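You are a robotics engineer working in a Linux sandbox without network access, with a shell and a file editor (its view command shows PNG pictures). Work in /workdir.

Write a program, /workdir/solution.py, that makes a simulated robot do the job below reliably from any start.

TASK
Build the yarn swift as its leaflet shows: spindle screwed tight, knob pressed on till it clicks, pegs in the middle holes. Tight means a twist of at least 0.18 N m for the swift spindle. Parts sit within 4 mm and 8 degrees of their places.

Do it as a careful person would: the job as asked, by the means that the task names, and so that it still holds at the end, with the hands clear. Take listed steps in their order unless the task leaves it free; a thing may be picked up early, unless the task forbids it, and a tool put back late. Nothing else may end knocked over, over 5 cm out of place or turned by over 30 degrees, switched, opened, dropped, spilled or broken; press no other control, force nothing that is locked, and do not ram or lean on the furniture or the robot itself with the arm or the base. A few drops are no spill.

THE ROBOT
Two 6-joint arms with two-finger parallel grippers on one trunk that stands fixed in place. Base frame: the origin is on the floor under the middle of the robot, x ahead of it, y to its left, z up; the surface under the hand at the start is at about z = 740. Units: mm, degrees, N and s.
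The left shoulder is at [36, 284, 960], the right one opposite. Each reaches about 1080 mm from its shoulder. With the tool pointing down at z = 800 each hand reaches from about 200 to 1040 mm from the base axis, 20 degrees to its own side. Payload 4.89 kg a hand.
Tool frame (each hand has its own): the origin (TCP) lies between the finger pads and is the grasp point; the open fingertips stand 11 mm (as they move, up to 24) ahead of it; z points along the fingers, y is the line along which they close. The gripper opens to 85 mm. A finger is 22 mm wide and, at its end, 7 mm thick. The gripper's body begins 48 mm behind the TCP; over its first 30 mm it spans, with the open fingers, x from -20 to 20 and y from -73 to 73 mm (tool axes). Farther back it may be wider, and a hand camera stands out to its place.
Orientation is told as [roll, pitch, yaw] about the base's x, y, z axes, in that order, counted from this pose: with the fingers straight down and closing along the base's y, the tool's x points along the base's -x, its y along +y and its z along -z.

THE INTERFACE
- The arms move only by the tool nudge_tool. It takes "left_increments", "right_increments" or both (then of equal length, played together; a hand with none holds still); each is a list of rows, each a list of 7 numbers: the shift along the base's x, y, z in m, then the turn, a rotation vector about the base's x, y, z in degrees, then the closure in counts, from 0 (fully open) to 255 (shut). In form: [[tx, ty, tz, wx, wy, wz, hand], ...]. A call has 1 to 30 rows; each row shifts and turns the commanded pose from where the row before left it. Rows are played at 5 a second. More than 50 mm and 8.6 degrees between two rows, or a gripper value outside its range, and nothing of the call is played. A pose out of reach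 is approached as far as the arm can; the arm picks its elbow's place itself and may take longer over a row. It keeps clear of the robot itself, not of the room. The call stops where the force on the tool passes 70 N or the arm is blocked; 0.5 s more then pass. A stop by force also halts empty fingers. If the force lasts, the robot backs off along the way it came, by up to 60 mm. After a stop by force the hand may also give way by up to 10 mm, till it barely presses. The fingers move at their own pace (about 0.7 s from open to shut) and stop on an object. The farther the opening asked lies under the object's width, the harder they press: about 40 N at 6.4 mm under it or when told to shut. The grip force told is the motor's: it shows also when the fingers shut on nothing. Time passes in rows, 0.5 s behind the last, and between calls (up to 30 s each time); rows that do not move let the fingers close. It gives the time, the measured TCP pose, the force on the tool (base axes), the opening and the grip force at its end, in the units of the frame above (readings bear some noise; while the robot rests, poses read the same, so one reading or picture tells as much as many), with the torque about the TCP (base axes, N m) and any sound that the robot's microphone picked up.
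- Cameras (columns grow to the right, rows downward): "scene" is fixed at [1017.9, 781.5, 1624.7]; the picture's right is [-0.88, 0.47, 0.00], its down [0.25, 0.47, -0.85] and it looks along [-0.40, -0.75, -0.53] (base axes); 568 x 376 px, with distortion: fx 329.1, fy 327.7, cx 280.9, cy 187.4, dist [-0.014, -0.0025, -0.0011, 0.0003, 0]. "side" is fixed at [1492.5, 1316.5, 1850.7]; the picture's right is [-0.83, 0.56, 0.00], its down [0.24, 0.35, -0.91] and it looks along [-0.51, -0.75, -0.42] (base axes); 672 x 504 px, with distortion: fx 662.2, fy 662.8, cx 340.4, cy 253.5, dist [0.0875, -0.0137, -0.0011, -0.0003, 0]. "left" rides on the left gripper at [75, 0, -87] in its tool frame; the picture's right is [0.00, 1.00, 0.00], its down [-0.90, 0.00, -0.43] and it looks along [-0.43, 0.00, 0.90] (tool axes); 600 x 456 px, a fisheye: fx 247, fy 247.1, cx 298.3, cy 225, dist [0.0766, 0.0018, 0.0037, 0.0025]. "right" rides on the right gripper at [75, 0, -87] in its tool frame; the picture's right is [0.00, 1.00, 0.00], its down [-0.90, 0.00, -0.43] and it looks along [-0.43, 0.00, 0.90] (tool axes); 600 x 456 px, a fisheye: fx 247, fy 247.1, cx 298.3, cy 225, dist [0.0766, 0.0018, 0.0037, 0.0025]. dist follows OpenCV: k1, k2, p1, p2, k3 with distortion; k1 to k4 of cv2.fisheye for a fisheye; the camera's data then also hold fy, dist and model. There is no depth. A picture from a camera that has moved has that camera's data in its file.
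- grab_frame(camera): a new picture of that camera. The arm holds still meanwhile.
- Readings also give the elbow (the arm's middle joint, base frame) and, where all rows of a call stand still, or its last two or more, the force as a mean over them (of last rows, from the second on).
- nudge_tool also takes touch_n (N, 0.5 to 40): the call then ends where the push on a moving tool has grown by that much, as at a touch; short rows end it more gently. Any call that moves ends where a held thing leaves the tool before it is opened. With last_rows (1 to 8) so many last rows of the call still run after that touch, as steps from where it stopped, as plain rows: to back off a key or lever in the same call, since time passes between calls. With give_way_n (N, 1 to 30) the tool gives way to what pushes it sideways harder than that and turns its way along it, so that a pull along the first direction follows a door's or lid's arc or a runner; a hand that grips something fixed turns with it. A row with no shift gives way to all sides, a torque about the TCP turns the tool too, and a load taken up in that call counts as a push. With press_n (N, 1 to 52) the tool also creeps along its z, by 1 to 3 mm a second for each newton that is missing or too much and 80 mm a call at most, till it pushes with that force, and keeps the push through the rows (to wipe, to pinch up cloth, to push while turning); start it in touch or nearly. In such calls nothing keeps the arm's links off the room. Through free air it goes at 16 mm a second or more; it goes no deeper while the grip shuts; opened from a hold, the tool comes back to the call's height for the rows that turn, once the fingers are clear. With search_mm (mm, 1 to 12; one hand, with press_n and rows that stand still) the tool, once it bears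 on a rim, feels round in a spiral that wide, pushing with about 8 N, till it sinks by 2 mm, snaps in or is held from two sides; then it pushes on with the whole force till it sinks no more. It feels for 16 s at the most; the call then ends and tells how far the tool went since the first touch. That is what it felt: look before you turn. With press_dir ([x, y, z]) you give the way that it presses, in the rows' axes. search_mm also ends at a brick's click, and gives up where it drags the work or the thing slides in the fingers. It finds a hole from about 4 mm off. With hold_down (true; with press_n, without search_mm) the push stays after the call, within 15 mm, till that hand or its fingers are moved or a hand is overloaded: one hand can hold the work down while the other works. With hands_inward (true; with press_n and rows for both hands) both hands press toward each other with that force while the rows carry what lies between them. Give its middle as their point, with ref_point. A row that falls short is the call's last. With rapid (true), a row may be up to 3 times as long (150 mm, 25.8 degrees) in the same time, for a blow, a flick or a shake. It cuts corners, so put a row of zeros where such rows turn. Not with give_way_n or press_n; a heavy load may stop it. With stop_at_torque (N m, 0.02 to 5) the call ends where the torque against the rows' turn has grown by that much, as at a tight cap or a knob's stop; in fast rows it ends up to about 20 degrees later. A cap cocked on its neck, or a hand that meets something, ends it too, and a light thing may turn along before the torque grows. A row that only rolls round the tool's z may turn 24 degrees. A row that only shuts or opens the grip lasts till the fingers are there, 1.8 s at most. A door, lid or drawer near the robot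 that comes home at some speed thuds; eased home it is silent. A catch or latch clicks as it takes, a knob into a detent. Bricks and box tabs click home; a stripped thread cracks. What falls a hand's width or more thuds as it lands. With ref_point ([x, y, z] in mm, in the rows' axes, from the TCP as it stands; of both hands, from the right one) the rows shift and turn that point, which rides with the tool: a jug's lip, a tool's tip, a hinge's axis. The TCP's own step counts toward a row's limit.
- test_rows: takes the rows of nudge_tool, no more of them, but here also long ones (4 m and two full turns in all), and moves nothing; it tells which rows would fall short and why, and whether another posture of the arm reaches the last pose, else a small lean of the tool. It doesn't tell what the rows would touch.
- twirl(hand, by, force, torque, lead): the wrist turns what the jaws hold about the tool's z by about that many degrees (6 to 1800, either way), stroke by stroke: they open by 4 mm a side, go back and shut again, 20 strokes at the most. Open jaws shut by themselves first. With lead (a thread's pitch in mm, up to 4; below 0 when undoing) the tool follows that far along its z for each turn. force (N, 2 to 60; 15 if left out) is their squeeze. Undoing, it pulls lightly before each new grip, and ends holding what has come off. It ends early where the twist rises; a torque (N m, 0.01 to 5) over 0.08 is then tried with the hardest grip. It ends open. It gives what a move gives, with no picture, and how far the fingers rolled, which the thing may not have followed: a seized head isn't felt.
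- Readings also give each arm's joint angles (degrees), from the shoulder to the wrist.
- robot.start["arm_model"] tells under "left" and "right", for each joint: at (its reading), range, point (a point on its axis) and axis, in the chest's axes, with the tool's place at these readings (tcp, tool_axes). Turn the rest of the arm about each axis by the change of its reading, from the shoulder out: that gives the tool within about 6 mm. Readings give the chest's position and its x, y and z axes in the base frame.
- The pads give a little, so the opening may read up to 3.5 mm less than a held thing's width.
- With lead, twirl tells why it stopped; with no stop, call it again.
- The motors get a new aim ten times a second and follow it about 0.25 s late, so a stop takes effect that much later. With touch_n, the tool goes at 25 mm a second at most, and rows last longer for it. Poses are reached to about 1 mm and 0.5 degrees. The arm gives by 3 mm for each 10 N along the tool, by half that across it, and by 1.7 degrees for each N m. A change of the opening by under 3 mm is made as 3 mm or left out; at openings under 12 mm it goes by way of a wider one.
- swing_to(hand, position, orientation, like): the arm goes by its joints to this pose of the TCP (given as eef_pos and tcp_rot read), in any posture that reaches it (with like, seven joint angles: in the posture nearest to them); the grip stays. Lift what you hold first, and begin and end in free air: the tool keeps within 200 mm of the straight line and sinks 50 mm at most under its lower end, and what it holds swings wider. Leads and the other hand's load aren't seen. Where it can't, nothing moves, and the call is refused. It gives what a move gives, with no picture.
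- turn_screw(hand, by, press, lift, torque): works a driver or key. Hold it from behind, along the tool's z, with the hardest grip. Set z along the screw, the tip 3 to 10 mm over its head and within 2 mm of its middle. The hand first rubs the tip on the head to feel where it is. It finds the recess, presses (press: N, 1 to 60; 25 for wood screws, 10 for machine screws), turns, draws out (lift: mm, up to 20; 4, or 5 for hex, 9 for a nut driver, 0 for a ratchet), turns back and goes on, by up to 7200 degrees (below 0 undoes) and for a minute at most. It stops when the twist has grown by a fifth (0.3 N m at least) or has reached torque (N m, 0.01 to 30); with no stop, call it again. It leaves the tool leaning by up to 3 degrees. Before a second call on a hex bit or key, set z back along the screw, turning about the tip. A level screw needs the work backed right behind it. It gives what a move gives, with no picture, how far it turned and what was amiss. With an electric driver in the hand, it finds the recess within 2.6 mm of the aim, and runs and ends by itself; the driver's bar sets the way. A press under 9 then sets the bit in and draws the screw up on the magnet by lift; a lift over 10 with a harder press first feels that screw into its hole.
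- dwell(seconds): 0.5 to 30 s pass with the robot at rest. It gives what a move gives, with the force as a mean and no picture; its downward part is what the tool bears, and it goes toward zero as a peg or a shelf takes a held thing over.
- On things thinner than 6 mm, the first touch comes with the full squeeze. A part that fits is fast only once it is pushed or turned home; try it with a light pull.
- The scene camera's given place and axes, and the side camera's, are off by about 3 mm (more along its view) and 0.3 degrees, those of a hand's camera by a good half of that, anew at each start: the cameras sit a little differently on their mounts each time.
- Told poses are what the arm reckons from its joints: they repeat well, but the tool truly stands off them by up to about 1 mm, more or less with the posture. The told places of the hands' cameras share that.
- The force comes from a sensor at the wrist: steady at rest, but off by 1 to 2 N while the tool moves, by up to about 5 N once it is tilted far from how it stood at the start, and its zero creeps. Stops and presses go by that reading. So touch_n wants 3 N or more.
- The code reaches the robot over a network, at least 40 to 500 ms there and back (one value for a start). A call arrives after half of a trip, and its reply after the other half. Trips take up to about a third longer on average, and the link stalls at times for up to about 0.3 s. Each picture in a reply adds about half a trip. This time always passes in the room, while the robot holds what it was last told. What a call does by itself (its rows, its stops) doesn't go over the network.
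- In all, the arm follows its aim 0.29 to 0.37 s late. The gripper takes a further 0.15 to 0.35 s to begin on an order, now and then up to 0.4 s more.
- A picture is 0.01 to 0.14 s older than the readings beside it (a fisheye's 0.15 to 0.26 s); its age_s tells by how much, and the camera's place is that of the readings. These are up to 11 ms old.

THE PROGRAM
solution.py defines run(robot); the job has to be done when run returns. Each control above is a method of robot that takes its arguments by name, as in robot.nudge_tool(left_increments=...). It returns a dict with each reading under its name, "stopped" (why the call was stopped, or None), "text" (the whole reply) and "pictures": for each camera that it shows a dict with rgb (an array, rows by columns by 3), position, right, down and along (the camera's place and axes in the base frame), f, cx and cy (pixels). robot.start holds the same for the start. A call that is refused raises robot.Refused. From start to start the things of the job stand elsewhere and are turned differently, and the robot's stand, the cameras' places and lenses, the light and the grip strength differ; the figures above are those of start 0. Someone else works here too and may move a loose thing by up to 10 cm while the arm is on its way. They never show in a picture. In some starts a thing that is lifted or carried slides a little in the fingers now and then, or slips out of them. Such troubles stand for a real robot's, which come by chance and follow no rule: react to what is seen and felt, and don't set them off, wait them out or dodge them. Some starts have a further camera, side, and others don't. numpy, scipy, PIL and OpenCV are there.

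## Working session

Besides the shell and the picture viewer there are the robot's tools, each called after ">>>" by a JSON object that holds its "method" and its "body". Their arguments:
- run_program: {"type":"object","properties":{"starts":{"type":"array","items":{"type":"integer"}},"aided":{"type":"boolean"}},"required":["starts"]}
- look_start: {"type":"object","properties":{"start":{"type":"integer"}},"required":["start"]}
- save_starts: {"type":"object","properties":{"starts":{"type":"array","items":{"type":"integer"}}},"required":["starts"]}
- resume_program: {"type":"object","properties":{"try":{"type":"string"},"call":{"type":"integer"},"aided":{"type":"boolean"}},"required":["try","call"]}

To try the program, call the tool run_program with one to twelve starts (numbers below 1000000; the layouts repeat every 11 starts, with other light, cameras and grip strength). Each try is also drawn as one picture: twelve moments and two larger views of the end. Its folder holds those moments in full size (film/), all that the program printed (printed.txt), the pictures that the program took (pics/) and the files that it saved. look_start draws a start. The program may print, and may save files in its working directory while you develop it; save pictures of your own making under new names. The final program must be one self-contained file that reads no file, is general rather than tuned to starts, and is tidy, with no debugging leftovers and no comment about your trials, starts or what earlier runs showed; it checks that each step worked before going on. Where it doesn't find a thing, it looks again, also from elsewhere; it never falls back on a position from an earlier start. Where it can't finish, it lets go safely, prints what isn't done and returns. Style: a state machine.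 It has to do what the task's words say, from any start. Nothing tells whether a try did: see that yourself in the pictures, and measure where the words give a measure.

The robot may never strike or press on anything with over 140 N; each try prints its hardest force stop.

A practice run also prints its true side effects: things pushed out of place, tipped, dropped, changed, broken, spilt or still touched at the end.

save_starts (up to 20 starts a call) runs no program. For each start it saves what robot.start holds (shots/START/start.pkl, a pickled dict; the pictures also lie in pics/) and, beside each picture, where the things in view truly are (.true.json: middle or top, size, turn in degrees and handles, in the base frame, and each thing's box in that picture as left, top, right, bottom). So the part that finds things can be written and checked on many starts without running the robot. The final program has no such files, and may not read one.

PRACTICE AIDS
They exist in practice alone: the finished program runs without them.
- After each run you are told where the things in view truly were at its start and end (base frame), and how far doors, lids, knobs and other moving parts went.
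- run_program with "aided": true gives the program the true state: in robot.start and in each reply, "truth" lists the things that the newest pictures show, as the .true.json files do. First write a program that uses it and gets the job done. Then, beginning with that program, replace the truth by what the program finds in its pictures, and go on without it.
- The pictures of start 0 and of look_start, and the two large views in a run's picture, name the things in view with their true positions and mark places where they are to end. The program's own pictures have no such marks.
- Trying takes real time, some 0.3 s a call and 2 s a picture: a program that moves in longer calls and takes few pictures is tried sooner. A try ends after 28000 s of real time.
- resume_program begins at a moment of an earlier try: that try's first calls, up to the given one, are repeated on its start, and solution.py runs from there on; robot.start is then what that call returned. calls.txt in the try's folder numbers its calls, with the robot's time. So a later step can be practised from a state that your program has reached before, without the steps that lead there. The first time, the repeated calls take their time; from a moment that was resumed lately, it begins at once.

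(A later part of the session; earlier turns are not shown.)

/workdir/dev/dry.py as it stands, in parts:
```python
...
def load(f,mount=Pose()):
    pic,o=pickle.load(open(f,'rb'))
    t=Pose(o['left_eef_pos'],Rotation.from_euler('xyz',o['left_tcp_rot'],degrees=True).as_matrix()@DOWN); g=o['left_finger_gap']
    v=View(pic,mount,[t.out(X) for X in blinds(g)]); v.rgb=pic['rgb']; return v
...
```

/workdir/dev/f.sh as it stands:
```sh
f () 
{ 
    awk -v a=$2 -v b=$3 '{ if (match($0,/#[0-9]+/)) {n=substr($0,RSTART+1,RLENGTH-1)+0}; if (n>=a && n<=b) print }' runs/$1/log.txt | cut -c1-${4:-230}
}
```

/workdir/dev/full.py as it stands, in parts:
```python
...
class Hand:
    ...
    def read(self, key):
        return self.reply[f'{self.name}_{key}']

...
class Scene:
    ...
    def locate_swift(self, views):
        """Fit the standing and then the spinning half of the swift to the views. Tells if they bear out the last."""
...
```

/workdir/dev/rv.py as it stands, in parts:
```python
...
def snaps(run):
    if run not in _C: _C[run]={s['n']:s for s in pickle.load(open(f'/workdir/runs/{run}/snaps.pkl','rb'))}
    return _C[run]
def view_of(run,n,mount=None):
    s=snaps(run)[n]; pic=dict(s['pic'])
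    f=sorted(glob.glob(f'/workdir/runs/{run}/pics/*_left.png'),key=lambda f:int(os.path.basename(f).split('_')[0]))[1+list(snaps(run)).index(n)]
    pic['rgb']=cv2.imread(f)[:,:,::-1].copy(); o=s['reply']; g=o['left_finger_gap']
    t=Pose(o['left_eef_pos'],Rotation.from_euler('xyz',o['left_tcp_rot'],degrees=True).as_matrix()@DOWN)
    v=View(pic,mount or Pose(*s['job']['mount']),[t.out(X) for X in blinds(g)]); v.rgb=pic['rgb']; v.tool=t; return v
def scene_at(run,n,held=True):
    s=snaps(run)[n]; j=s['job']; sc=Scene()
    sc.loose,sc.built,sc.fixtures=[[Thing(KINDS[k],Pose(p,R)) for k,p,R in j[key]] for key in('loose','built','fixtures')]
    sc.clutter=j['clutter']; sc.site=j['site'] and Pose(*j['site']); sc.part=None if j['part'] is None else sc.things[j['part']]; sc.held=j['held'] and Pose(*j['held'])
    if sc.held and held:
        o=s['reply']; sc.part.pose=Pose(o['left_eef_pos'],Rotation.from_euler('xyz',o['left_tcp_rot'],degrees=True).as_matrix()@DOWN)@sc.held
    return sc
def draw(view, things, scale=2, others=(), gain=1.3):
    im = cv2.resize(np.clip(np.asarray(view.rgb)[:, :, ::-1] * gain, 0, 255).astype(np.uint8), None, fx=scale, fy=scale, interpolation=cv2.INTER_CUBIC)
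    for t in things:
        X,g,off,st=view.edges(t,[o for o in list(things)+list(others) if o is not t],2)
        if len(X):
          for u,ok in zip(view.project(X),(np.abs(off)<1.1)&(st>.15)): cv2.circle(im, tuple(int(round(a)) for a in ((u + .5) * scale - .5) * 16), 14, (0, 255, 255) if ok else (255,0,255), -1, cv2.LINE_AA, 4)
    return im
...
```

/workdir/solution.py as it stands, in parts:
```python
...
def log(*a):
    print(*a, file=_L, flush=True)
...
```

```bash
cd /workdir && . dev/f.sh; f 025_start118 369 384 230 | grep -v "detect:"; f 025_start118 406 422 230 | grep -v "detect:"; echo; f 025_start115 99 112 230; echo;  f 025_start119 144 158 230 | grep -v "detect:"
```

```text
#369 t=707.4 plan upper arm
      FIT [957.1  66.8 747.9] -> [735.9 100.1 792. ] width 28 spare 16 lean 15 roll 117
#369 t=707.4 pick upper arm
      refit upper arm [957.5  66.5 747.9] d [ 0.4 -0.4  0. ] w [0. 0. 0.] shown 1.0 col 0.70 bare 0.00 edges 0.98 votes 208  err [-20.5  24.5  -0.1] yaw 20.9 ttilt 180
      refit upper arm [957.5  66.5 747.9] d [-0.  0.  0.] w [ 0.  0. -0.] shown 1.0 col 0.70 bare 0.00 edges 0.98 votes 208  err [-20.5  24.5  -0.1] yaw 20.9 ttilt 180
      #376 722.0 {'touch_n': 6} p [943.4 108.7 766.8] F [0.4, 0.0, 0.3] M [0.03, 0.11, -0.01] gap 44.0 | 
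      refit upper arm [957.   66.2 747.8] d [-0.4 -0.3 -0.1] w [0.  0.  0.2] shown 0.8 col 0.77 bare 0.00 edges 0.90 votes 131  err [ 0.  -0.8 -0.2] yaw 0.1 ttilt 180
      gap 28.1 held [38.2 -0.2 31.3]
#383 t=729.4 carry upper arm
      #384 732.2 {} p [923.3 109.6 787.9] F [0.4, -0.4, 0.6] M [0.09, 0.11, -0.01] gap 0.0 | stopped in row 5 (left hand): the held thing left the tool; the commanded pose is now the measured one
   SETBACK #384 in carry: the hand did not get there: stopped in row 5 (left hand): the held thing left the tool; the commanded pose is now the measured one
#384 t=732.2 recover upper arm
#384 t=732.2 survey upper arm
      swift lower foot [736.5 101.1 749.7] yaw 58.5 d [0.2 0.6 0. ] w [-0.  0.  0.] edges 0.78  err [ 0.5  1.1 -0.3] yaw 0.5 ttilt 0
      swift lower arm [736.1 100.6 791.7] yaw 103.8 d [0.2 0.5 0.1] w [-0.   0.2 -0.1] edges 0.78  err [ 0.1  0.6 -0.3] yaw -0.2 ttilt 0
      refit upper arm [736.1 100.6 792. ] d [0. 0. 0.] w [0. 0. 0.] shown 4.3 col 0.03 bare 0.75 edges 0.13 votes -962 BAD err [0.1 0.6 0. ] yaw 89.8 ttilt 0
      refit upper arm [736.1 100.6 792. ] d [0. 0. 0.] w [0. 0. 0.] shown 4.3 col 0.03 bare 0.75 edges 0.14 votes -954 BAD err [0.1 0.6 0. ] yaw 89.8 ttilt 0
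#406 t=780.2 plan upper arm
      FIT [956.9  67.4 747.7] -> [736.1 100.6 792. ] width 28 spare 16 lean 30 roll -59
#406 t=780.2 pick upper arm
      refit upper arm [957.4  66.7 747.8] d [ 0.5 -0.7  0. ] w [0. 0. 0.] shown 0.7 col 0.64 bare 0.00 edges 0.98 votes 176  err [ 0.4 -0.3 -0.2] yaw 0.0 ttilt 180
      refit upper arm [957.4  66.7 747.8] d [-0.  0.  0.] w [ 0.  0. -0.] shown 0.7 col 0.64 bare 0.00 edges 0.98 votes 176  err [ 0.4 -0.3 -0.2] yaw 0.0 ttilt 180
      #415 794.7 {'touch_n': 6} p [967.2  38.7 768.2] F [0.5, -0.4, 1.2] M [0.15, 0.15, -0.02] gap 44.0 | 
      refit upper arm [957.1  66.4 747.8] d [-0.3 -0.3  0.1] w [ 0.   0.  -0.1] shown 0.8 col 0.40 bare 0.00 edges 0.98 votes 156  err [ 0.1 -0.6 -0.2] yaw -0.0 ttilt 180
      gap 28.1 held [37.1  0.   2.3]
#421 t=801.0 carry upper arm
      #422 803.4 {} p [958.   41.6 787.6] F [0.4, -0.4, 0.4] M [0.1, 0.13, -0.02] gap 0.0 | stopped in row 5 (left hand): the held thing left the tool; the commanded pose is now the measured one
   SETBACK #422 in carry: the hand did not get there: stopped in row 5 (left hand): the held thing left the tool; the commanded pose is now the measured one
#422 t=803.4 recover upper arm
#422 t=803.4 survey upper arm
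      swift lower foot [737.  100.3 749.6] yaw 58.6 d [ 0.5 -0.8 -0.1] w [-0. -0.  0.] edges 0.76  err [ 1.   0.3 -0.4] yaw 0.6 ttilt 0
      swift lower arm [736.5  99.7 791.6] yaw 103.8 d [ 0.4 -0.9 -0. ] w [-0.1 -0.3  0. ] edges 0.91  err [ 0.5 -0.3 -0.4] yaw -0.2 ttilt 0
      refit upper arm [736.5  99.7 792. ] d [0. 0. 0.] w [0. 0. 0.] shown 4.9 col 0.02 bare 0.68 edges 0.13 votes -1011 BAD err [ 0.5 -0.3  0. ] yaw 89.8 ttilt 0
      refit upper arm [736.5  99.7 792. ] d [0. 0. 0.] w [0. 0. 0.] shown 4.9 col 0.02 bare 0.68 edges 0.14 votes -1008 BAD err [ 0.5 -0.3  0. ] yaw 89.8 ttilt 0

      #105 185.8 {'touch_n': 6} p [805.2  20.2 766.3] F [0.1, 0.2, 0.1] M [-0.03, 0.03, 0.0] gap 48.0 | 
      refit upper foot [805.3  59.8 750.4] d [ 0.2 -0.4 -0.2] w [-0.   0.  -0.2] shown 0.8 col 0.85 bare 0.00 edges 0.69 votes 31  err [ 0.3 -0.2  0.4] yaw -0.3 ttilt 0
      gap 32.0 held [39.7  0.1 17.1]
#111 t=192.3 carry upper foot
      #112 196.7 {} p [671.4 -44.6 812.6] F [0.3, 0.0, -0.3] M [0.01, 0.03, 0.0] gap 0.0 | stopped in row 15 (left hand): the held thing left the tool; the commanded pose is now the measured one
   SETBACK #112 in carry: the hand did not get there: stopped in row 15 (left hand): the held thing left the tool; the commanded pose is now the measured one
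#112 t=196.7 recover upper foot
#112 t=196.7 survey upper foot
      swift lower foot [654.4 -27.6 750.7] yaw -30.0 d [-1.   0.2  0.7] w [ 0.   0.  -0.2] edges 0.65  err [-1.6  0.4  0.7] yaw 0.0 ttilt 0
      refit upper foot [654.4 -27.6 750. ] d [0. 0. 0.] w [0. 0. 0.] shown 4.4 col 0.12 bare 0.82 edges 0.11 votes -650 BAD err [-60.6 -37.6 -12. ] yaw -22.0 ttilt 7
      refit upper foot [654.4 -27.6 750. ] d [0. 0. 0.] w [0. 0. 0.] shown 4.4 col 0.12 bare 0.82 edges 0.11 votes -650 BAD err [-60.6 -37.6 -12. ] yaw -22.0 ttilt 7
      detect: missing [] clutter 480 [('leaflet', [769.0, -194.0, 741.0], 28), ('peg block', [480.0, 12.0, 754.0], 0), ('lower arm', [868.0, 28.0, 750.0], 0), ('upper arm', [974.0, 74.0, 750.0], 180), ('upper foot', [714.0, 11.0, 

#144 t=249.4 calibrate spindle
      mount [0.13, 2.33, 0.08] [-0.19, 0.11, 0.03]
#144 t=249.4 choose spindle
#144 t=249.4 examine spindle
      refit spindle [ 619.7 -181.3  754.3] d [ 0.7  0.2 -0.9] w [0.  0.  0.1] shown 1.0 col 0.82 bare 0.02 edges 0.81 votes 112  err [ 0.4 -0.3 -0.7] ttilt 90
      refit spindle [ 619.7 -181.3  754.3] d [-0.  0.  0.] w [0. 0. 0.] shown 1.0 col 0.83 bare 0.02 edges 0.80 votes 110  err [ 0.4 -0.3 -0.7] ttilt 90
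#147 t=265.8 plan spindle
      SHIFT [ 619.7 -181.3  754.3] -> [ 608.  -192.   754.4] width 29 spare 16 lean 0 roll 13
#147 t=265.8 pick spindle
      refit spindle [ 620.  -181.5  754.9] d [ 0.3 -0.2  0.5] w [-0.5 -1.   0.6] shown 1.0 col 0.93 bare 0.00 edges 0.81 votes 104  err [ 0.7 -0.5  0. ] ttilt 90
      refit spindle [ 620.  -181.5  754.9] d [-0.  0.  0.] w [-0. -0.  0.] shown 1.0 col 0.93 bare 0.00 edges 0.84 votes 108  err [ 0.7 -0.5  0. ] ttilt 90
      #153 277.6 {'touch_n': 6} p [ 619.6 -181.4  772.4] F [-0.3, -0.8, 0.7] M [0.1, -0.05, 0.01] gap 45.2 | 
      refit spindle [ 620.4 -181.3  754.9] d [0.4 0.1 0.1] w [-0.2 -0.4  0.3] shown 1.0 col 0.94 bare 0.00 edges 0.64 votes 50  err [ 1.1 -0.3  0.2] ttilt 90
      gap 29.5 held [-0.3  0.3 17.7]
#157 t=281.8 carry spindle
      #158 284.5 {} p [ 615.6 -184.2  793.2] F [1.1, 0.3, 2.6] M [0.01, 0.06, -0.01] gap 0.0 | stopped in row 6 (left hand): the held thing left the tool; the commanded pose is now the measured one
   SETBACK #158 in carry: the hand did not get there: stopped in row 6 (left hand): the held thing left the tool; the commanded pose is now the measured one
#158 t=284.5 recover spindle
#158 t=284.5 survey spindle
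      swift lower foot [632.2 -20.5 750.5] yaw 134.4 d [ 1.2 -0.9  0.1] w [-0. -0.  0.] edges 0.76  err [ 1.2 -0.5  0.5] yaw 0.4 ttilt 0
      refit spindle [632.1 -21.  774. ] d [0. 0. 0.] w [0. 0. 0.] shown 4.6 col 0.01 bare 0.00 edges 0.12 votes -422 BAD err [  0.1 163.   28.6] ttilt 90
      refit spindle [632.1 -21.  774. ] d [0. 0. 0.] w [0. 0. 0.] shown 4.6 col 0.01 bare 0.00 edges 0.13 votes -426 BAD err [  0.1 163.   28.6] ttilt 90
```

```bash
cd /workdir && for f in runs/*/log.txt; do grep -H -B1 "held thing left" $f | grep -v SETBACK | grep -v "^--" | sed 's/runs\///; s/\/log.txt//' | cut -c1-190; done | head -50; . dev/f.sh; f 025_start118 440 491 200 | grep -v "detect:\|swift\|BAD"; grep -n "^38[34]\|^42[12]" runs/025_start118/calls.txt | cut -c1-600
```

```text
020_start1-#521 t=815.0 carry roller
020_start1:      #522 816.7 {} p [697.3 -80.3 897.4] F [-0.9, 1.0, 0.1] M [-0.12, -0.11, -0.04] gap 0.0 | stopped in row 4 (left hand): the held thing left the tool; the commanded pose is no
020_start2-#230 t=374.5 carry lower arm
020_start2:      #231 376.0 {} p [898.1 -66.9 834. ] F [1.7, 0.4, -1.2] M [-0.13, 0.25, -0.12] gap 0.0 | stopped in row 4 (left hand): the held thing left the tool; the commanded pose is now
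020_start2-#292 t=467.8 carry upper arm
020_start2:      #293 469.6 {} p [948.4 120.5 796.5] F [2.7, -0.2, -1.5] M [-0.07, 0.37, -0.22] gap 0.0 | stopped in row 5 (left hand): the held thing left the tool; the commanded pose is no
020_start2-#416 t=634.3 carry peg
020_start2:      #417 637.2 {} p [629.6 106.4 900.4] F [-0.7, -0.4, -0.1] M [0.04, -0.1, -0.01] gap 0.0 | stopped in row 10 (left hand): the held thing left the tool; the commanded pose is n
023_start104-#291 t=503.5 carry knob
023_start104:      #292 506.7 {} p [619.5 131.4 856.4] F [0.1, 0.7, -0.2] M [-0.12, 0.02, 0.01] gap 0.0 | stopped in row 11 (left hand): the held thing left the tool; the commanded pose is n
024_start109-#235 t=470.1 carry lower arm
024_start109:      #236 473.8 {} p [893.7  94.8 857.6] F [0.2, -1.0, 0.9] M [0.19, -0.01, -0.02] gap 0.0 | stopped in row 12 (left hand): the held thing left the tool; the commanded pose is 
025_start115-#111 t=192.3 carry upper foot
025_start115:      #112 196.7 {} p [671.4 -44.6 812.6] F [0.3, 0.0, -0.3] M [0.01, 0.03, 0.0] gap 0.0 | stopped in row 15 (left hand): the held thing left the tool; the commanded pose is now
025_start117-#1133 t=2278.6 carry peg
025_start117:      #1134 2281.3 {} p [580.5 -10.1 867.1] F [-0.7, -1.1, -1.2] M [0.11, -0.03, -0.02] gap 0.0 | stopped in row 7 (left hand): the held thing left the tool; the commanded pose 
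025_start118-#383 t=729.4 carry upper arm
025_start118:      #384 732.2 {} p [923.3 109.6 787.9] F [0.4, -0.4, 0.6] M [0.09, 0.11, -0.01] gap 0.0 | stopped in row 5 (left hand): the held thing left the tool; the commanded pose is no
025_start118-#421 t=801.0 carry upper arm
025_start118:      #422 803.4 {} p [958.   41.6 787.6] F [0.4, -0.4, 0.4] M [0.1, 0.13, -0.02] gap 0.0 | stopped in row 5 (left hand): the held thing left the tool; the commanded pose is now
025_start118-#455 t=868.0 carry upper arm
025_start118:      #456 870.6 {} p [922.7 108.7 787.1] F [0.4, 0.2, 0.4] M [0.01, 0.12, -0.02] gap 0.0 | stopped in row 5 (left hand): the held thing left the tool; the commanded pose is now
025_start118-      #766 1507.4 {'touch_n': 6} p [737.7   8.5 860.6] F [-0.6, -0.5, 0.6] M [-0.02, -0.1, -0.07] gap 11.1 | heard: pop / stopped in row 4 (left hand): the force on the tool cha
025_start118:      #767 1513.9 {'press_n': 10, 'search_mm': 3.5} p [734.7   6.6 842.7] F [-0.2, -0.2, -0.9] M [0.04, 0.0, -0.02] gap 0.0 | the left tool went since the first touch: [-3.3, -1
025_start119-#157 t=281.8 carry spindle
025_start119:      #158 284.5 {} p [ 615.6 -184.2  793.2] F [1.1, 0.3, 2.6] M [0.01, 0.06, -0.01] gap 0.0 | stopped in row 6 (left hand): the held thing left the tool; the commanded pose is 
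#441 t=833.5 calibrate upper arm
      mount [-0.01, 0.14, -0.12] [-0.1, 0.06, 0.04]
#441 t=833.5 choose upper arm
#441 t=833.5 examine upper arm
      refit upper arm [957.2  66.1 748. ] d [-0.2 -0.3  0.6] w [ 0. -0.  0.] shown 1.0 col 0.83 bare 0.00 edges 0.97 votes 287  err [0.2 0.1 0. ] yaw 0.3 ttilt 180
      refit upper arm [957.2  66.1 748. ] d [ 0. -0. -0.] w [ 0. -0.  0.] shown 1.0 col 0.83 bare 0.00 edges 0.97 votes 287  err [0.2 0.1 0. ] yaw 0.3 ttilt 180
#444 t=850.2 plan upper arm
      FIT [957.2  66.1 748. ] -> [736.5  99.7 792. ] width 28 spare 16 lean 15 roll 118
#444 t=850.2 pick upper arm
      refit upper arm [957.5  66.  747.9] d [ 0.3 -0.  -0.1] w [ 0.  0. -0.] shown 0.9 col 0.70 bare 0.01 edges 0.98 votes 206  err [ 0.5  0.  -0.1] yaw 0.2 ttilt 180
      refit upper arm [957.5  66.  747.9] d [-0.  0. -0.] w [ 0.  0. -0.] shown 0.9 col 0.70 bare 0.01 edges 0.98 votes 206  err [ 0.5  0.  -0.1] yaw 0.2 ttilt 180
      #451 863.2 {'touch_n': 6} p [942.9 108.4 767.3] F [0.2, -0.3, 0.7] M [0.07, 0.08, 0.0] gap 44.4 | 
      refit upper arm [958.   65.9 748. ] d [ 0.5 -0.2  0.1] w [ 0.  0. -0.] shown 0.8 col 0.78 bare 0.00 edges 0.88 votes 126  err [ 1.  -0.1 -0. ] yaw 0.2 ttilt 180
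      gap 28.1 held [38.4 -0.1 30.7]
#455 t=868.0 carry upper arm
      #456 870.6 {} p [922.7 108.7 787.1] F [0.4, 0.2, 0.4] M [0.01, 0.12, -0.02] gap 0.0 | stopped in row 5 (left hand): the held thing left the tool; the commanded pose is now the measured one
   SETBACK #456 in carry: the hand did not get there: stopped in row 5 (left hand): the held thing left the tool; the commanded pose is now the measured one
#456 t=870.6 recover upper arm
#456 t=870.6 survey upper arm
#475 t=898.2 calibrate upper arm
      mount [-0.01, 0.14, -0.12] [-0.1, 0.06, 0.04]
#475 t=898.2 choose upper arm
#475 t=898.2 examine upper arm
      refit upper arm [956.9  66.9 748. ] d [ 0.2 -0.3  0.4] w [ 0.  0. -0.] shown 1.0 col 0.85 bare 0.00 edges 0.97 votes 300  err [-0.1 -0.1 -0. ] yaw 0.5 ttilt 180
      refit upper arm [956.9  66.9 748. ] d [-0. -0. -0.] w [0. 0. 0.] shown 1.0 col 0.85 bare 0.00 edges 0.97 votes 300  err [-0.1 -0.1 -0. ] yaw 0.5 ttilt 180
#478 t=912.8 plan upper arm
      FIT [956.9  66.9 748. ] -> [735.8 100.1 792. ] width 28 spare 16 lean 15 roll -64
#478 t=912.8 pick upper arm
      refit upper arm [957.4  67.1 747.6] d [ 0.5  0.2 -0.3] w [0. 0. 0.] shown 1.0 col 0.59 bare 0.00 edges 0.99 votes 250  err [ 0.4  0.1 -0.4] yaw 0.6 ttilt 180
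      refit upper arm [957.4  67.1 747.6] d [-0.  0.  0.] w [0. 0. 0.] shown 1.0 col 0.59 bare 0.00 edges 0.99 votes 250  err [ 0.4  0.1 -0.4] yaw 0.6 ttilt 180
      #485 926.4 {'touch_n': 6} p [943.7 109.8 767.1] F [0.3, -0.3, 0.3] M [0.06, 0.07, 0.0] gap 44.4 | 
      refit upper arm [957.1  66.8 747.7] d [-0.3 -0.3  0.1] w [ 0.   0.  -0.1] shown 0.8 col 0.41 bare 0.00 edges 0.98 votes 159  err [ 0.1 -0.2 -0.3] yaw 0.5 ttilt 180
      gap 28.1 held [-38.4  -0.1  30.6]
#489 t=930.6 carry upper arm
      TESTDROP #491 upper arm row 17/30 at [809.8  68.  807.5]
   SETBACK #491 in carry: the hand did not get there: TEST DROP
#491 t=938.4 recover upper arm
#491 t=938.4 survey upper arm
383:383 729.8 s grab_frame
384:384 732.2 s nudge_tool
421:421 801.3 s grab_frame
422:422 803.4 s nudge_tool
```

```bash
cd /workdir && export OMP_NUM_THREADS=1 && cat > /tmp/t7.py <<'EOF'
exec(open('/workdir/dev/rv.py').read())
ims=[]
for run,n in [('025_start115',474),('025_start117',575),('025_start116',562),('025_start118',763)]:
    S=snaps(run); n=min((k for k in S if S[k]['state']=='align'),key=lambda k:abs(k-n))
    v=view_of(run,n); sc=scene_at(run,n); sc.locate_swift([v])
    im=draw(v,[sc.part]+sc.built,2)
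    ims.append(im[100:700,200:1000]); print(run,n)
cv2.imwrite('/tmp/b.png',np.vstack([np.hstack(ims[:2]),np.hstack(ims[2:])]))
EOF
python3 /tmp/t7.py; . dev/f.sh; f 025_start116 560 572 200 | grep -v "detect:" | head -16;  f 025_start118 761 767 200 | grep -v "detect:"|head -14
```

```text
025_start115 474
025_start117 575
025_start116 564
025_start118 763
#560 t=1019.8 carry peg
#562 t=1029.8 align peg
      refit peg [ 674.2 -201.9  827.5] d [-0.1 -0.1 -0. ] w [-0.1 -0.  -0. ] shown 1.0 col 0.80 bare 0.00 edges 0.65 votes 25  err [ 0.2 -1.   0. ] ttilt 0
      swift lower foot [ 655.4 -113.9  750. ] yaw 61.2 d [0.3 0.4 0.1] w [-0. -0. -0.] edges 0.32  err [-0.6 -1.9 -0. ] yaw 0.2 ttilt 0
      swift lower arm [ 656.2 -113.3  792.2] yaw 101.4 d [0.  0.2 0.2] w [-0.1 -0.1 -0. ] edges 0.94  err [-0.8 -0.3  0.2] yaw 0.4 ttilt 0
      refit lower arm [ 656.2 -113.2  792.2] d [-0.   0.1  0. ] w [-0.1 -0.  -0.1] shown 0.5 col 0.76 bare 0.00 edges 0.94 votes 92  err [-0.8 -0.2  0.2] yaw 0.3 ttilt 0
#564 t=1030.9 lower peg
      #568 1036.9 {'touch_n': 5} p [ 674.1 -200.6  857.1] F [0.3, -0.6, -0.2] M [0.11, 0.04, 0.01] gap 11.7 | 
      high [ 0.3 -0.1 -1.7]
#568 t=1036.9 release peg
      swift lower foot [ 655.4 -114.1  750. ] yaw 61.2 d [ 0.  -0.2 -0. ] w [0. 0. 0.] edges 0.42  err [-0.6 -2.1 -0. ] yaw 0.2 ttilt 0
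      swift lower arm [ 656.  -112.9  792. ] yaw 101.6 d [-0.2  0.3 -0.2] w [ 0.1 -0.   0.3] edges 0.97  err [-0.  -0.9  0. ] yaw -0.4 ttilt 0
      refit peg [ 674.1 -201.1  800. ] d [0. 0. 0.] w [0. 0. 0.] shown 0.7 col 0.89 bare 0.00 edges 0.24 votes -3 BAD err [ 0.1 -1.2  0.5] ttilt 0
   SETBACK #572 in release: the peg is not seen in its place
#572 t=1041.6 recover peg
#572 t=1041.6 survey peg
#761 t=1500.8 align peg
      refit peg [760.2  12.7 826.9] d [0.2 0.2 0.2] w [-0.1  0.   0. ] shown 1.0 col 0.54 bare 0.00 edges 0.84 votes 71  err [-0.9 -0.3  0.4] ttilt 3
      swift lower foot [739.  100.1 749.8] yaw 58.3 d [ 0.5 -0.6  0.4] w [-0.  -0.  -0.3] edges 0.12  err [ 1.   0.1 -0.2] yaw 0.3 ttilt 0
      swift lower arm [738.   99.  792.1] yaw 104.7 d [-0.2 -0.7  0.4] w [0.1 0.1 0. ] edges 0.69  err [-0.  -1.   0.1] yaw -0.3 ttilt 0
      refit lower arm [738.2  99.2 792. ] d [ 0.2  0.2 -0. ] w [0.1 0.  0.1] shown 0.7 col 0.67 bare 0.00 edges 0.69 votes 164  err [ 0.2 -0.8  0. ] yaw -0.2 ttilt 0
#763 t=1501.9 lower peg
      #765 1505.8 {'touch_n': 5} p [737.9   8.6 861.3] F [-0.2, -0.3, 1.8] M [0.02, -0.06, -0.03] gap 11.1 | stopped in row 6 (left hand): the force on the tool changed by as much as was asked; the co
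      #766 1507.4 {'touch_n': 6} p [737.7   8.5 860.6] F [-0.6, -0.5, 0.6] M [-0.02, -0.1, -0.07] gap 11.1 | heard: pop / stopped in row 4 (left hand): the force on the tool changed by as much as was 
      #767 1513.9 {'press_n': 10, 'search_mm': 3.5} p [734.7   6.6 842.7] F [-0.2, -0.2, -0.9] M [0.04, 0.0, -0.02] gap 0.0 | the left tool went since the first touch: [-3.3, -1.1, -4.9] / heard: snap
   SETBACK #767 in lower: the peg has slipped out
#767 t=1513.9 recover peg
#767 t=1513.9 survey peg
      swift lower foot [737.9 101.3 749.6] yaw 58.7 d [-1.   1.2 -0.2] w [-0.   0.   0.3] edges 0.79  err [-0.1  1.3 -0.4] yaw 0.7 ttilt 0
      swift lower arm [737.8 100.8 791.8] yaw 106.1 d [-0.5  1.5 -0.2] w [-0.3 -0.2  1.3] edges 0.71  err [-0.2  0.8 -0.2] yaw 0.1 ttilt 0
```

View /tmp/b.png

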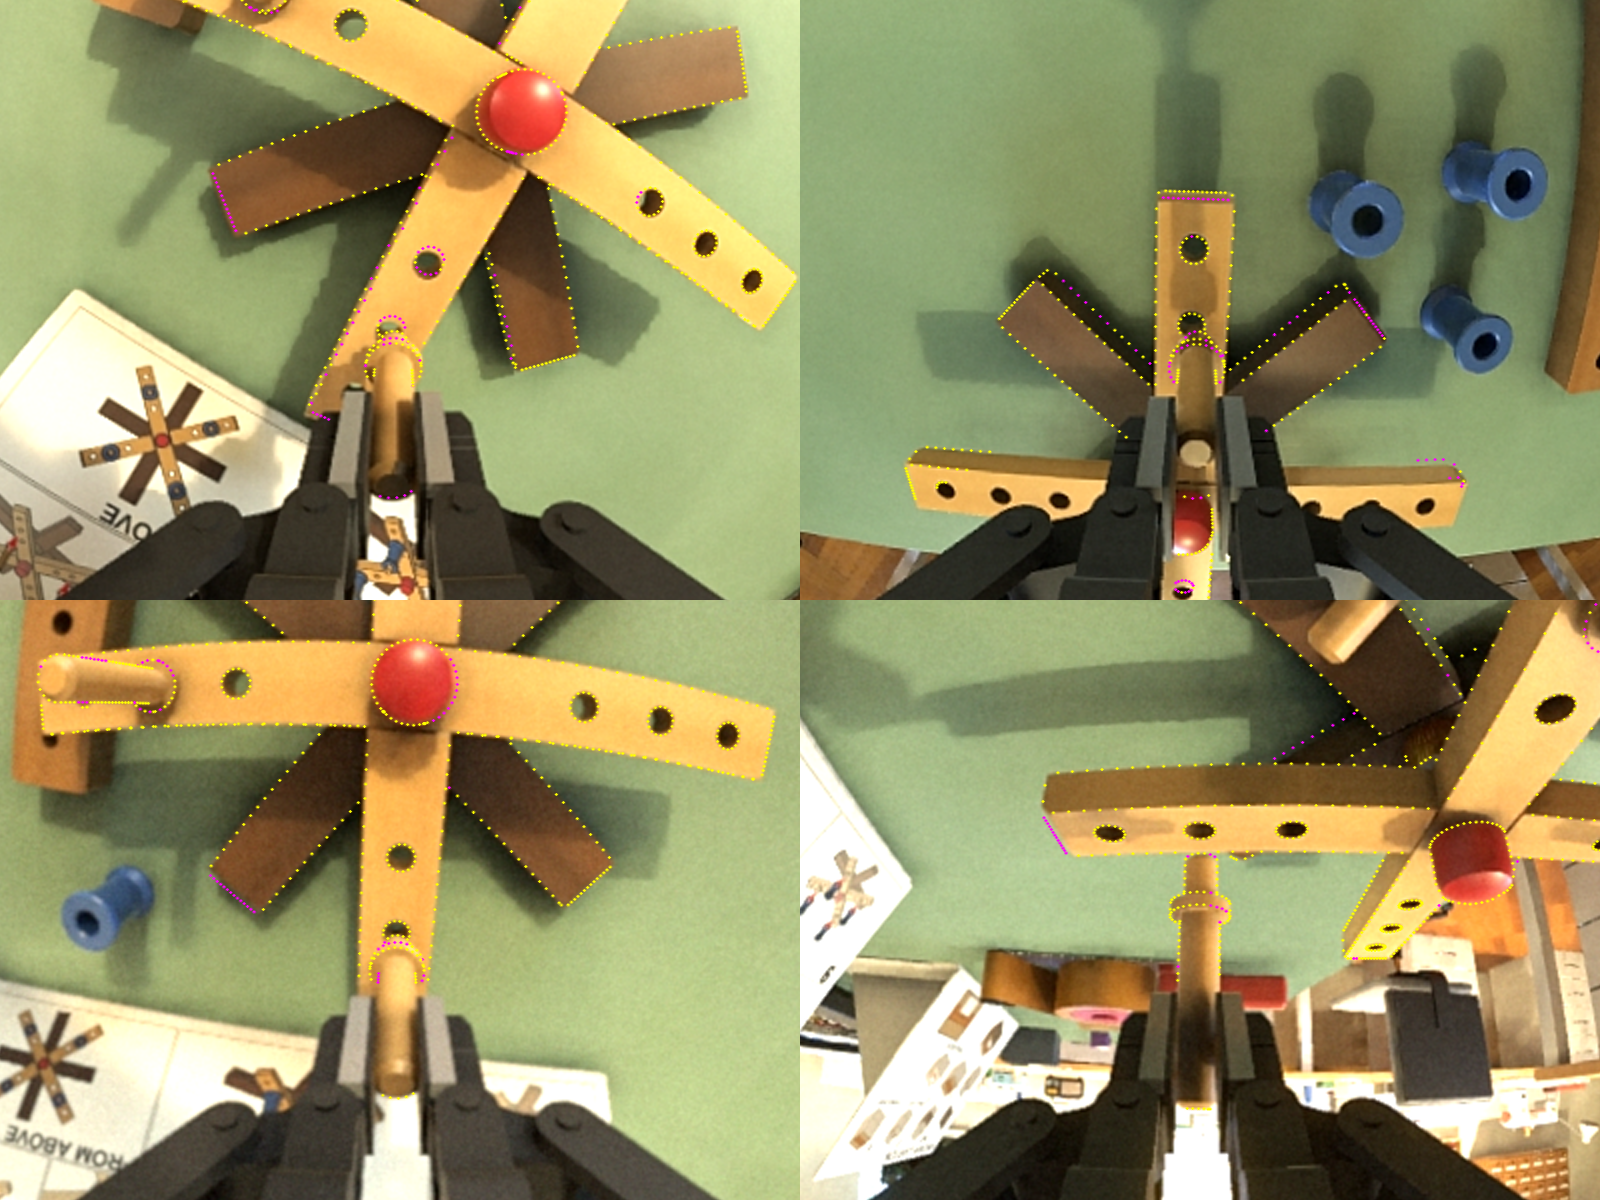

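```bash
cd /workdir && grep -h -o "heard: [a-z, ]*" runs/*/log.txt | sort | uniq -c; grep -H "heard: pop" runs/*/log.txt | sed 's/runs\///; s/\/log.txt//' | cut -c1-170; grep -H "heard: snap" runs/025*/log.txt | sed 's/runs\///; s/\/log.txt//' | cut -c1-150; cat > /tmp/t8.py <<'EOF'
import pickle
for run,lo,hi in [('025_start115',440,560),('025_start118',740,800)]:
    for s in pickle.load(open(f'/workdir/runs/{run}/snaps.pkl','rb')):
        if lo<=s['n']<=hi:
            print(run,s['n'],s['state'],[(x['name'][-5:],x['centre'],x.get('tilt')) for x in s['truth'] if 'knob' in x['name'] or 'arm' in x['name']])
EOF
python3 /tmp/t8.py | awk 'NR%3==1' | cut -c1-200
```

```text
      1 heard: pop
      5 heard: pop 
     22 heard: snap
      2 heard: snap 
      1 heard: thud
      1 heard: thud, thud
024_start113:      #573 1039.2 {'touch_n': 5} p [678.3 127.5 867.1] F [-0.1, 0.9, 0.0] M [-0.17, 0.04, 0.03] gap 11.5 | heard: pop / stopped in row 6 (left hand): the for
024_start113:      #575 1047.8 {'press_n': 10, 'search_mm': 3.5} p [676.  133.  849.3] F [-0.6, 2.1, 2.6] M [-0.23, 0.07, 0.01] gap 11.5 | the left tool went since the fi
025_start115:      #479 906.4 {'touch_n': 6} p [ 680.9 -110.8  864.5] F [0.0, 0.4, 4.1] M [-0.12, -0.05, -0.01] gap 12.0 | heard: pop / stopped in row 4 (left hand): the 
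025_start116:      #696 1254.1 {'press_n': 10, 'search_mm': 3.5} p [ 671.9 -196.   888.3] F [0.7, -1.1, 3.2] M [0.18, 0.04, 0.02] gap 27.3 | the left tool went since the 
025_start117:      #576 1141.5 {} p [ 682.  -131.7  883.3] F [-0.9, -0.6, 9.7] M [0.02, 0.12, 0.0] gap 12.0 | heard: pop
025_start118:      #766 1507.4 {'touch_n': 6} p [737.7   8.5 860.6] F [-0.6, -0.5, 0.6] M [-0.02, -0.1, -0.07] gap 11.1 | heard: pop / stopped in row 4 (left hand): the f
025_start115:      #425 801.4 {'press_n': 34} p [656.4 -27.3 846.1] F [-6.8, 3.2, 32.6] M [0.03, 0.15, 0.0] gap 0.0 | heard: snap
025_start116:      #513 951.6 {'press_n': 34} p [ 656.  -113.2  845.8] F [-6.6, 4.9, 32.5] M [0.29, 0.27, 0.02] gap 0.0 | heard: snap
025_start117:      #432 849.0 {'press_n': 34} p [694.5 -40.  845.7] F [-7.3, 3.8, 32.7] M [0.11, 0.14, -0.01] gap 0.0 | heard: snap
025_start118:      #567 1072.2 {'press_n': 27} p [736.5  99.2 846.2] F [-4.5, 1.2, 26.0] M [0.1, 0.22, 0.01] gap 0.0 | heard: snap
025_start118:      #767 1513.9 {'press_n': 10, 'search_mm': 3.5} p [734.7   6.6 842.7] F [-0.2, -0.2, -0.9] M [0.04, 0.0, -0.02] gap 0.0 | the left to
025_start119:      #443 856.6 {'press_n': 34} p [634.7 -21.8 846.3] F [-4.6, 5.1, 31.9] M [0.2, 0.21, 0.01] gap 0.0 | heard: snap
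025_start115 445 pick [('t arm', [656.0, -26.0, 792.0], 0), ('t arm', [656.0, -26.0, 792.0], 180), (' knob', [656.0, -26.0, 812.0], 0)]
025_start115 458 examine [('t arm', [656.0, -26.0, 792.0], 0), ('t arm', [656.0, -26.0, 792.0], 180), (' knob', [656.0, -26.0, 812.0], 0)]
025_start115 474 align [('t arm', [656.0, -26.0, 792.0], 0), ('t arm', [656.0, -26.0, 792.0], 180), (' knob', [656.0, -26.0, 812.0], 0)]
025_start115 491 survey [('t arm', [655.0, -26.0, 792.0], 0), ('t arm', [655.0, -26.0, 792.0], 180), (' knob', [655.0, -26.0, 814.0], 0)]
025_start115 500 survey [('t arm', [655.0, -26.0, 792.0], 0), ('t arm', [655.0, -26.0, 792.0], 180), (' knob', [655.0, -26.0, 814.0], 0)]
025_start115 510 pick [('t arm', [655.0, -26.0, 792.0], 0), ('t arm', [655.0, -26.0, 792.0], 180), (' knob', [655.0, -26.0, 814.0], 0)]
025_start115 535 release [('t arm', [655.0, -26.0, 792.0], 0), ('t arm', [656.0, -26.0, 792.0], 180), (' knob', [655.0, -26.0, 814.0], 0)]
025_start115 552 pick [('t arm', [655.0, -26.0, 792.0], 0), ('t arm', [656.0, -26.0, 792.0], 180), (' knob', [655.0, -26.0, 814.0], 0)]
025_start118 749 examine [('t arm', [738.0, 100.0, 792.0], 0), ('t arm', [738.0, 100.0, 792.0], 180), (' knob', [738.0, 100.0, 812.0], 0)]
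025_start118 763 align [('t arm', [738.0, 100.0, 792.0], 0), ('t arm', [738.0, 100.0, 792.0], 180), (' knob', [738.0, 100.0, 812.0], 0)]
025_start118 777 survey [('t arm', [738.0, 100.0, 792.0], 0), ('t arm', [738.0, 100.0, 792.0], 180), (' knob', [738.0, 100.0, 812.0], 0)]
025_start118 786 survey [('t arm', [738.0, 100.0, 792.0], 0), ('t arm', [738.0, 100.0, 792.0], 180), (' knob', [738.0, 100.0, 812.0], 0)]
025_start118 795 survey [('t arm', [738.0, 100.0, 792.0], 0), ('t arm', [738.0, 100.0, 792.0], 180), (' knob', [738.0, 100.0, 812.0], 0)]
```

```bash
cd /workdir && cat > /tmp/t8.py <<'EOF'
import pickle,glob,re
for d in sorted(glob.glob('/workdir/runs/02[0-5]_*')):
    try: S=pickle.load(open(d+'/snaps.pkl','rb'))
    except Exception: continue
    z=[(s['n'],x['centre'][2]) for s in S for x in s['truth'] if 'knob' in x['name']]
    L=open(d+'/log.txt').read()
    print(d[-12:],'knob z',z[-1][1],'pops',L.count('heard: pop'),'snaps',L.count('heard: snap'),'searches',[ (re.findall(r'#\d+ t=\S+ lower (.*)',L[:m.start()]) or ['?'])[-1] for m in re.finditer('search_mm',L)])
EOF
python3 /tmp/t8.py; . dev/f.sh; f 025_start117 556 577 200 | grep -v "detect:\|BAD" | head -40
```

```text
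s/020_start0 knob z 812.0 pops 0 snaps 1 searches ['washer', 'lower arm', 'roller']
s/020_start1 knob z 812.0 pops 0 snaps 1 searches ['knob', 'peg']
s/020_start2 knob z 812.0 pops 0 snaps 1 searches ['upper foot', 'peg']
s/020_start3 knob z 812.0 pops 0 snaps 1 searches ['lower arm', 'knob']
s/020_start5 knob z 812.0 pops 0 snaps 1 searches ['peg']
s/020_start7 knob z 812.0 pops 0 snaps 1 searches ['knob', 'peg', 'peg']
/021_start10 knob z 750.0 pops 0 snaps 0 searches []
s/021_start4 knob z 812.0 pops 0 snaps 1 searches ['washer', 'lower arm']
s/021_start6 knob z 13.0 pops 0 snaps 0 searches ['upper foot', 'spindle', 'washer', 'lower arm', 'upper arm']
s/021_start8 knob z 750.0 pops 0 snaps 0 searches ['upper foot', 'upper foot', 'upper foot', 'upper foot', 'upper foot', 'upper foot', 'upper foot', 'upper foot', 'upper foot', 'upper foot', 'upper foot', 'upper foot', 'upper foot', 'upper foot', 'upper foot', 'upper foot', 'upper foot', 'upper foot', 'upper foot']
023_start100 knob z 812.0 pops 0 snaps 1 searches ['spindle', 'lower arm', 'upper arm', 'upper arm', 'upper arm', 'upper arm', 'upper arm', 'upper arm', 'upper arm']
023_start101 knob z 812.0 pops 0 snaps 1 searches ['washer', 'lower arm']
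023_start102 knob z 812.0 pops 0 snaps 1 searches ['spindle', 'lower arm']
023_start103 knob z 812.0 pops 0 snaps 1 searches ['upper foot']
023_start104 knob z 812.0 pops 0 snaps 1 searches ['upper foot', 'spindle']
023_start105 knob z 812.0 pops 0 snaps 1 searches ['spindle', 'washer']
023_start106 knob z 812.0 pops 0 snaps 1 searches ['upper foot', 'washer']
023_start107 knob z 812.0 pops 0 snaps 1 searches ['upper foot', 'lower arm']
024_start108 knob z 750.0 pops 0 snaps 0 searches []
024_start109 knob z 810.0 pops 0 snaps 0 searches []
024_start110 knob z 770.0 pops 0 snaps 0 searches ['upper arm']
024_start111 knob z 753.0 pops 0 snaps 0 searches ['upper foot']
024_start112 knob z 13.0 pops 0 snaps 0 searches []
024_start113 knob z 811.0 pops 2 snaps 2 searches ['upper foot', 'upper arm', 'peg']
025_start114 knob z 750.0 pops 0 snaps 0 searches ['upper foot', 'upper foot']
025_start115 knob z 814.0 pops 1 snaps 1 searches ['peg', 'peg', 'peg', 'peg']
025_start116 knob z 814.0 pops 1 snaps 1 searches ['spindle', 'roller', 'roller']
025_start117 knob z 814.0 pops 1 snaps 1 searches ['peg', 'peg', 'peg', 'peg', 'peg', 'peg']
025_start118 knob z 812.0 pops 1 snaps 2 searches ['upper foot', 'peg']
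025_start119 knob z 812.0 pops 0 snaps 1 searches ['spindle', 'washer', 'lower arm']
#556 t=1099.3 calibrate peg
      mount [0.6, 0.76, -0.05] [0.13, 0.06, 0.04]
#556 t=1099.3 choose peg
#556 t=1099.3 examine peg
      refit peg [550.3 -70.9 775.8] d [-1.   0.  -0.5] w [ 0.   0.5 -0. ] shown 1.0 col 0.54 bare 0.04 edges 0.60 votes 40  err [-1.8 -1.7 20.3] ttilt 0
      refit peg [550.2 -70.9 775.3] d [-0.1  0.  -0.5] w [0.  0.2 0. ] shown 1.0 col 0.54 bare 0.04 edges 0.65 votes 44  err [-1.9 -1.7 19.8] ttilt 0
#559 t=1113.2 plan peg
      FIT [550.2 -70.9 775.3] -> [ 679.6 -132.   800. ] width 12 spare 16 lean 0 roll 124
#559 t=1113.2 pick peg
      refit peg [551.  -74.8 774.9] d [ 0.8 -4.  -0.5] w [-0.5 -0.1  0. ] shown 1.0 col 0.74 bare 0.00 edges 0.48 votes 2  err [-1.1 -5.5 19.4] ttilt 0
      refit peg [551.  -74.7 774.4] d [-0.   0.1 -0.5] w [-0.3 -0.   0. ] shown 1.0 col 0.74 bare 0.00 edges 0.48 votes 4  err [-1.1 -5.3 18.9] ttilt 0
      #568 1128.1 {'touch_n': 6} p [550.8 -73.4 832.4] F [0.1, -0.2, 0.5] M [0.05, 0.02, 0.01] gap 28.5 | 
      refit peg [550.4 -75.3 774.2] d [-0.6 -0.6 -0.2] w [-0.2  0.3 -0. ] shown 1.0 col 0.32 bare 0.00 edges 0.45 votes 1  err [-1.5 -5.8 18.7] ttilt 1
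      gap 12.0 held [ 1.1  0.5 58.3]
#572 t=1132.4 carry peg
#573 t=1138.1 align peg
      refit peg [ 679.1 -132.4  828. ] d [-0.3 -0.2 -0. ] w [ 0. -0. -0.] shown 1.0 col 0.60 bare 0.00 edges 0.51 votes 13  err [-1.  -6.4 18.5] ttilt 2
      refit peg [ 679.1 -131.3  825.2] d [-0.3  0.9 -2.8] w [0.3 0.  0. ] shown 1.0 col 0.62 bare 0.00 edges 0.56 votes 15  err [-1.  -5.4 15.7] ttilt 2
      refit peg [ 678.9 -133.6  825.5] d [-0.5  3.6 -2.7] w [ 2.1 -0.1  0. ] shown 1.0 col 0.58 bare 0.00 edges 0.53 votes 14  err [-1.2 -6.5 16. ] ttilt 2
      refit peg [ 679.3 -128.7  827.9] d [-0.  -1.6 -0.2] w [1.4 0.  0. ] shown 1.0 col 0.64 bare 0.00 edges 0.49 votes 9  err [-0.7 -5.2 18.3] ttilt 2
      refit peg [ 679.  -132.   822.9] d [-0.4  0.2 -1. ] w [-0.3 -0.1  0. ] shown 1.0 col 0.58 bare 0.00 edges 0.51 votes 13  err [-1.1 -5.8 13.4] ttilt 2
      refit peg [ 678.8 -135.6  823. ] d [-0.6  1.7 -1.3] w [ 0.6 -0.1  0. ] shown 1.0 col 0.54 bare 0.00 edges 0.42 votes -7  err [-1.3 -7.8 13.4] ttilt 2
      refit peg [ 679.2 -128.5  823. ] d [-0.2 -1.4 -1.1] w [-1.6 -0.  -0. ] shown 1.0 col 0.63 bare 0.00 edges 0.51 votes 9  err [-0.9 -3.8 13.5] ttilt 2
      refit peg [ 679.1 -130.5  819.4] d [-0.3  1.8 -0.6] w [-0.6 -0.  -0. ] shown 1.0 col 0.57 bare 0.00 edges 0.60 votes 25  err [-0.9 -4.2  9.9] ttilt 2
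      refit peg [ 679.1 -128.6  819. ] d [-0.3 -1.5 -1.1] w [-3.9  0.1 -0. ] shown 1.0 col 0.59 bare 0.00 edges 0.52 votes 22  err [-0.9 -3.   9.5] ttilt 2
      refit peg [ 679.4 -125.3  821.3] d [-0.  -5.2  0.2] w [-5.5 -0.1 -0.1] shown 1.0 col 0.62 bare 0.00 edges 0.50 votes 4  err [-0.7 -1.8 11.7] ttilt 2
      swift lower foot [684.9 -41.1 750.1] yaw 42.2 d [ 0.9  0.6 -0.2] w [ 0.   0.  -0.3] edges 0.26  err [-0.1 -0.1  0.1] yaw 0.2 ttilt 0
      swift lower arm [684.9 -42.2 792. ] yaw 88.0 d [ 0.8 -0.1 -0.9] w [ 1.7 -1.   0.9] edges 0.47  err [-0.1 -1.2 -1. ] yaw 0.0 ttilt 5
      refit lower arm [684.9 -42.3 792. ] d [ 0.  -0.1 -0. ] w [ 0.3  0.  -0. ] shown 0.3 col 0.60 bare 0.00 edges 0.56 votes 54  err [-0.1 -1.3 -1. ] yaw 0.0 ttilt 5
#575 t=1139.2 lower peg
      #576 1141.5 {} p [ 682.  -131.7  883.3] F [-0.9, -0.6, 9.7] M [0.02, 0.12, 0.0] gap 12.0 | heard: pop
```

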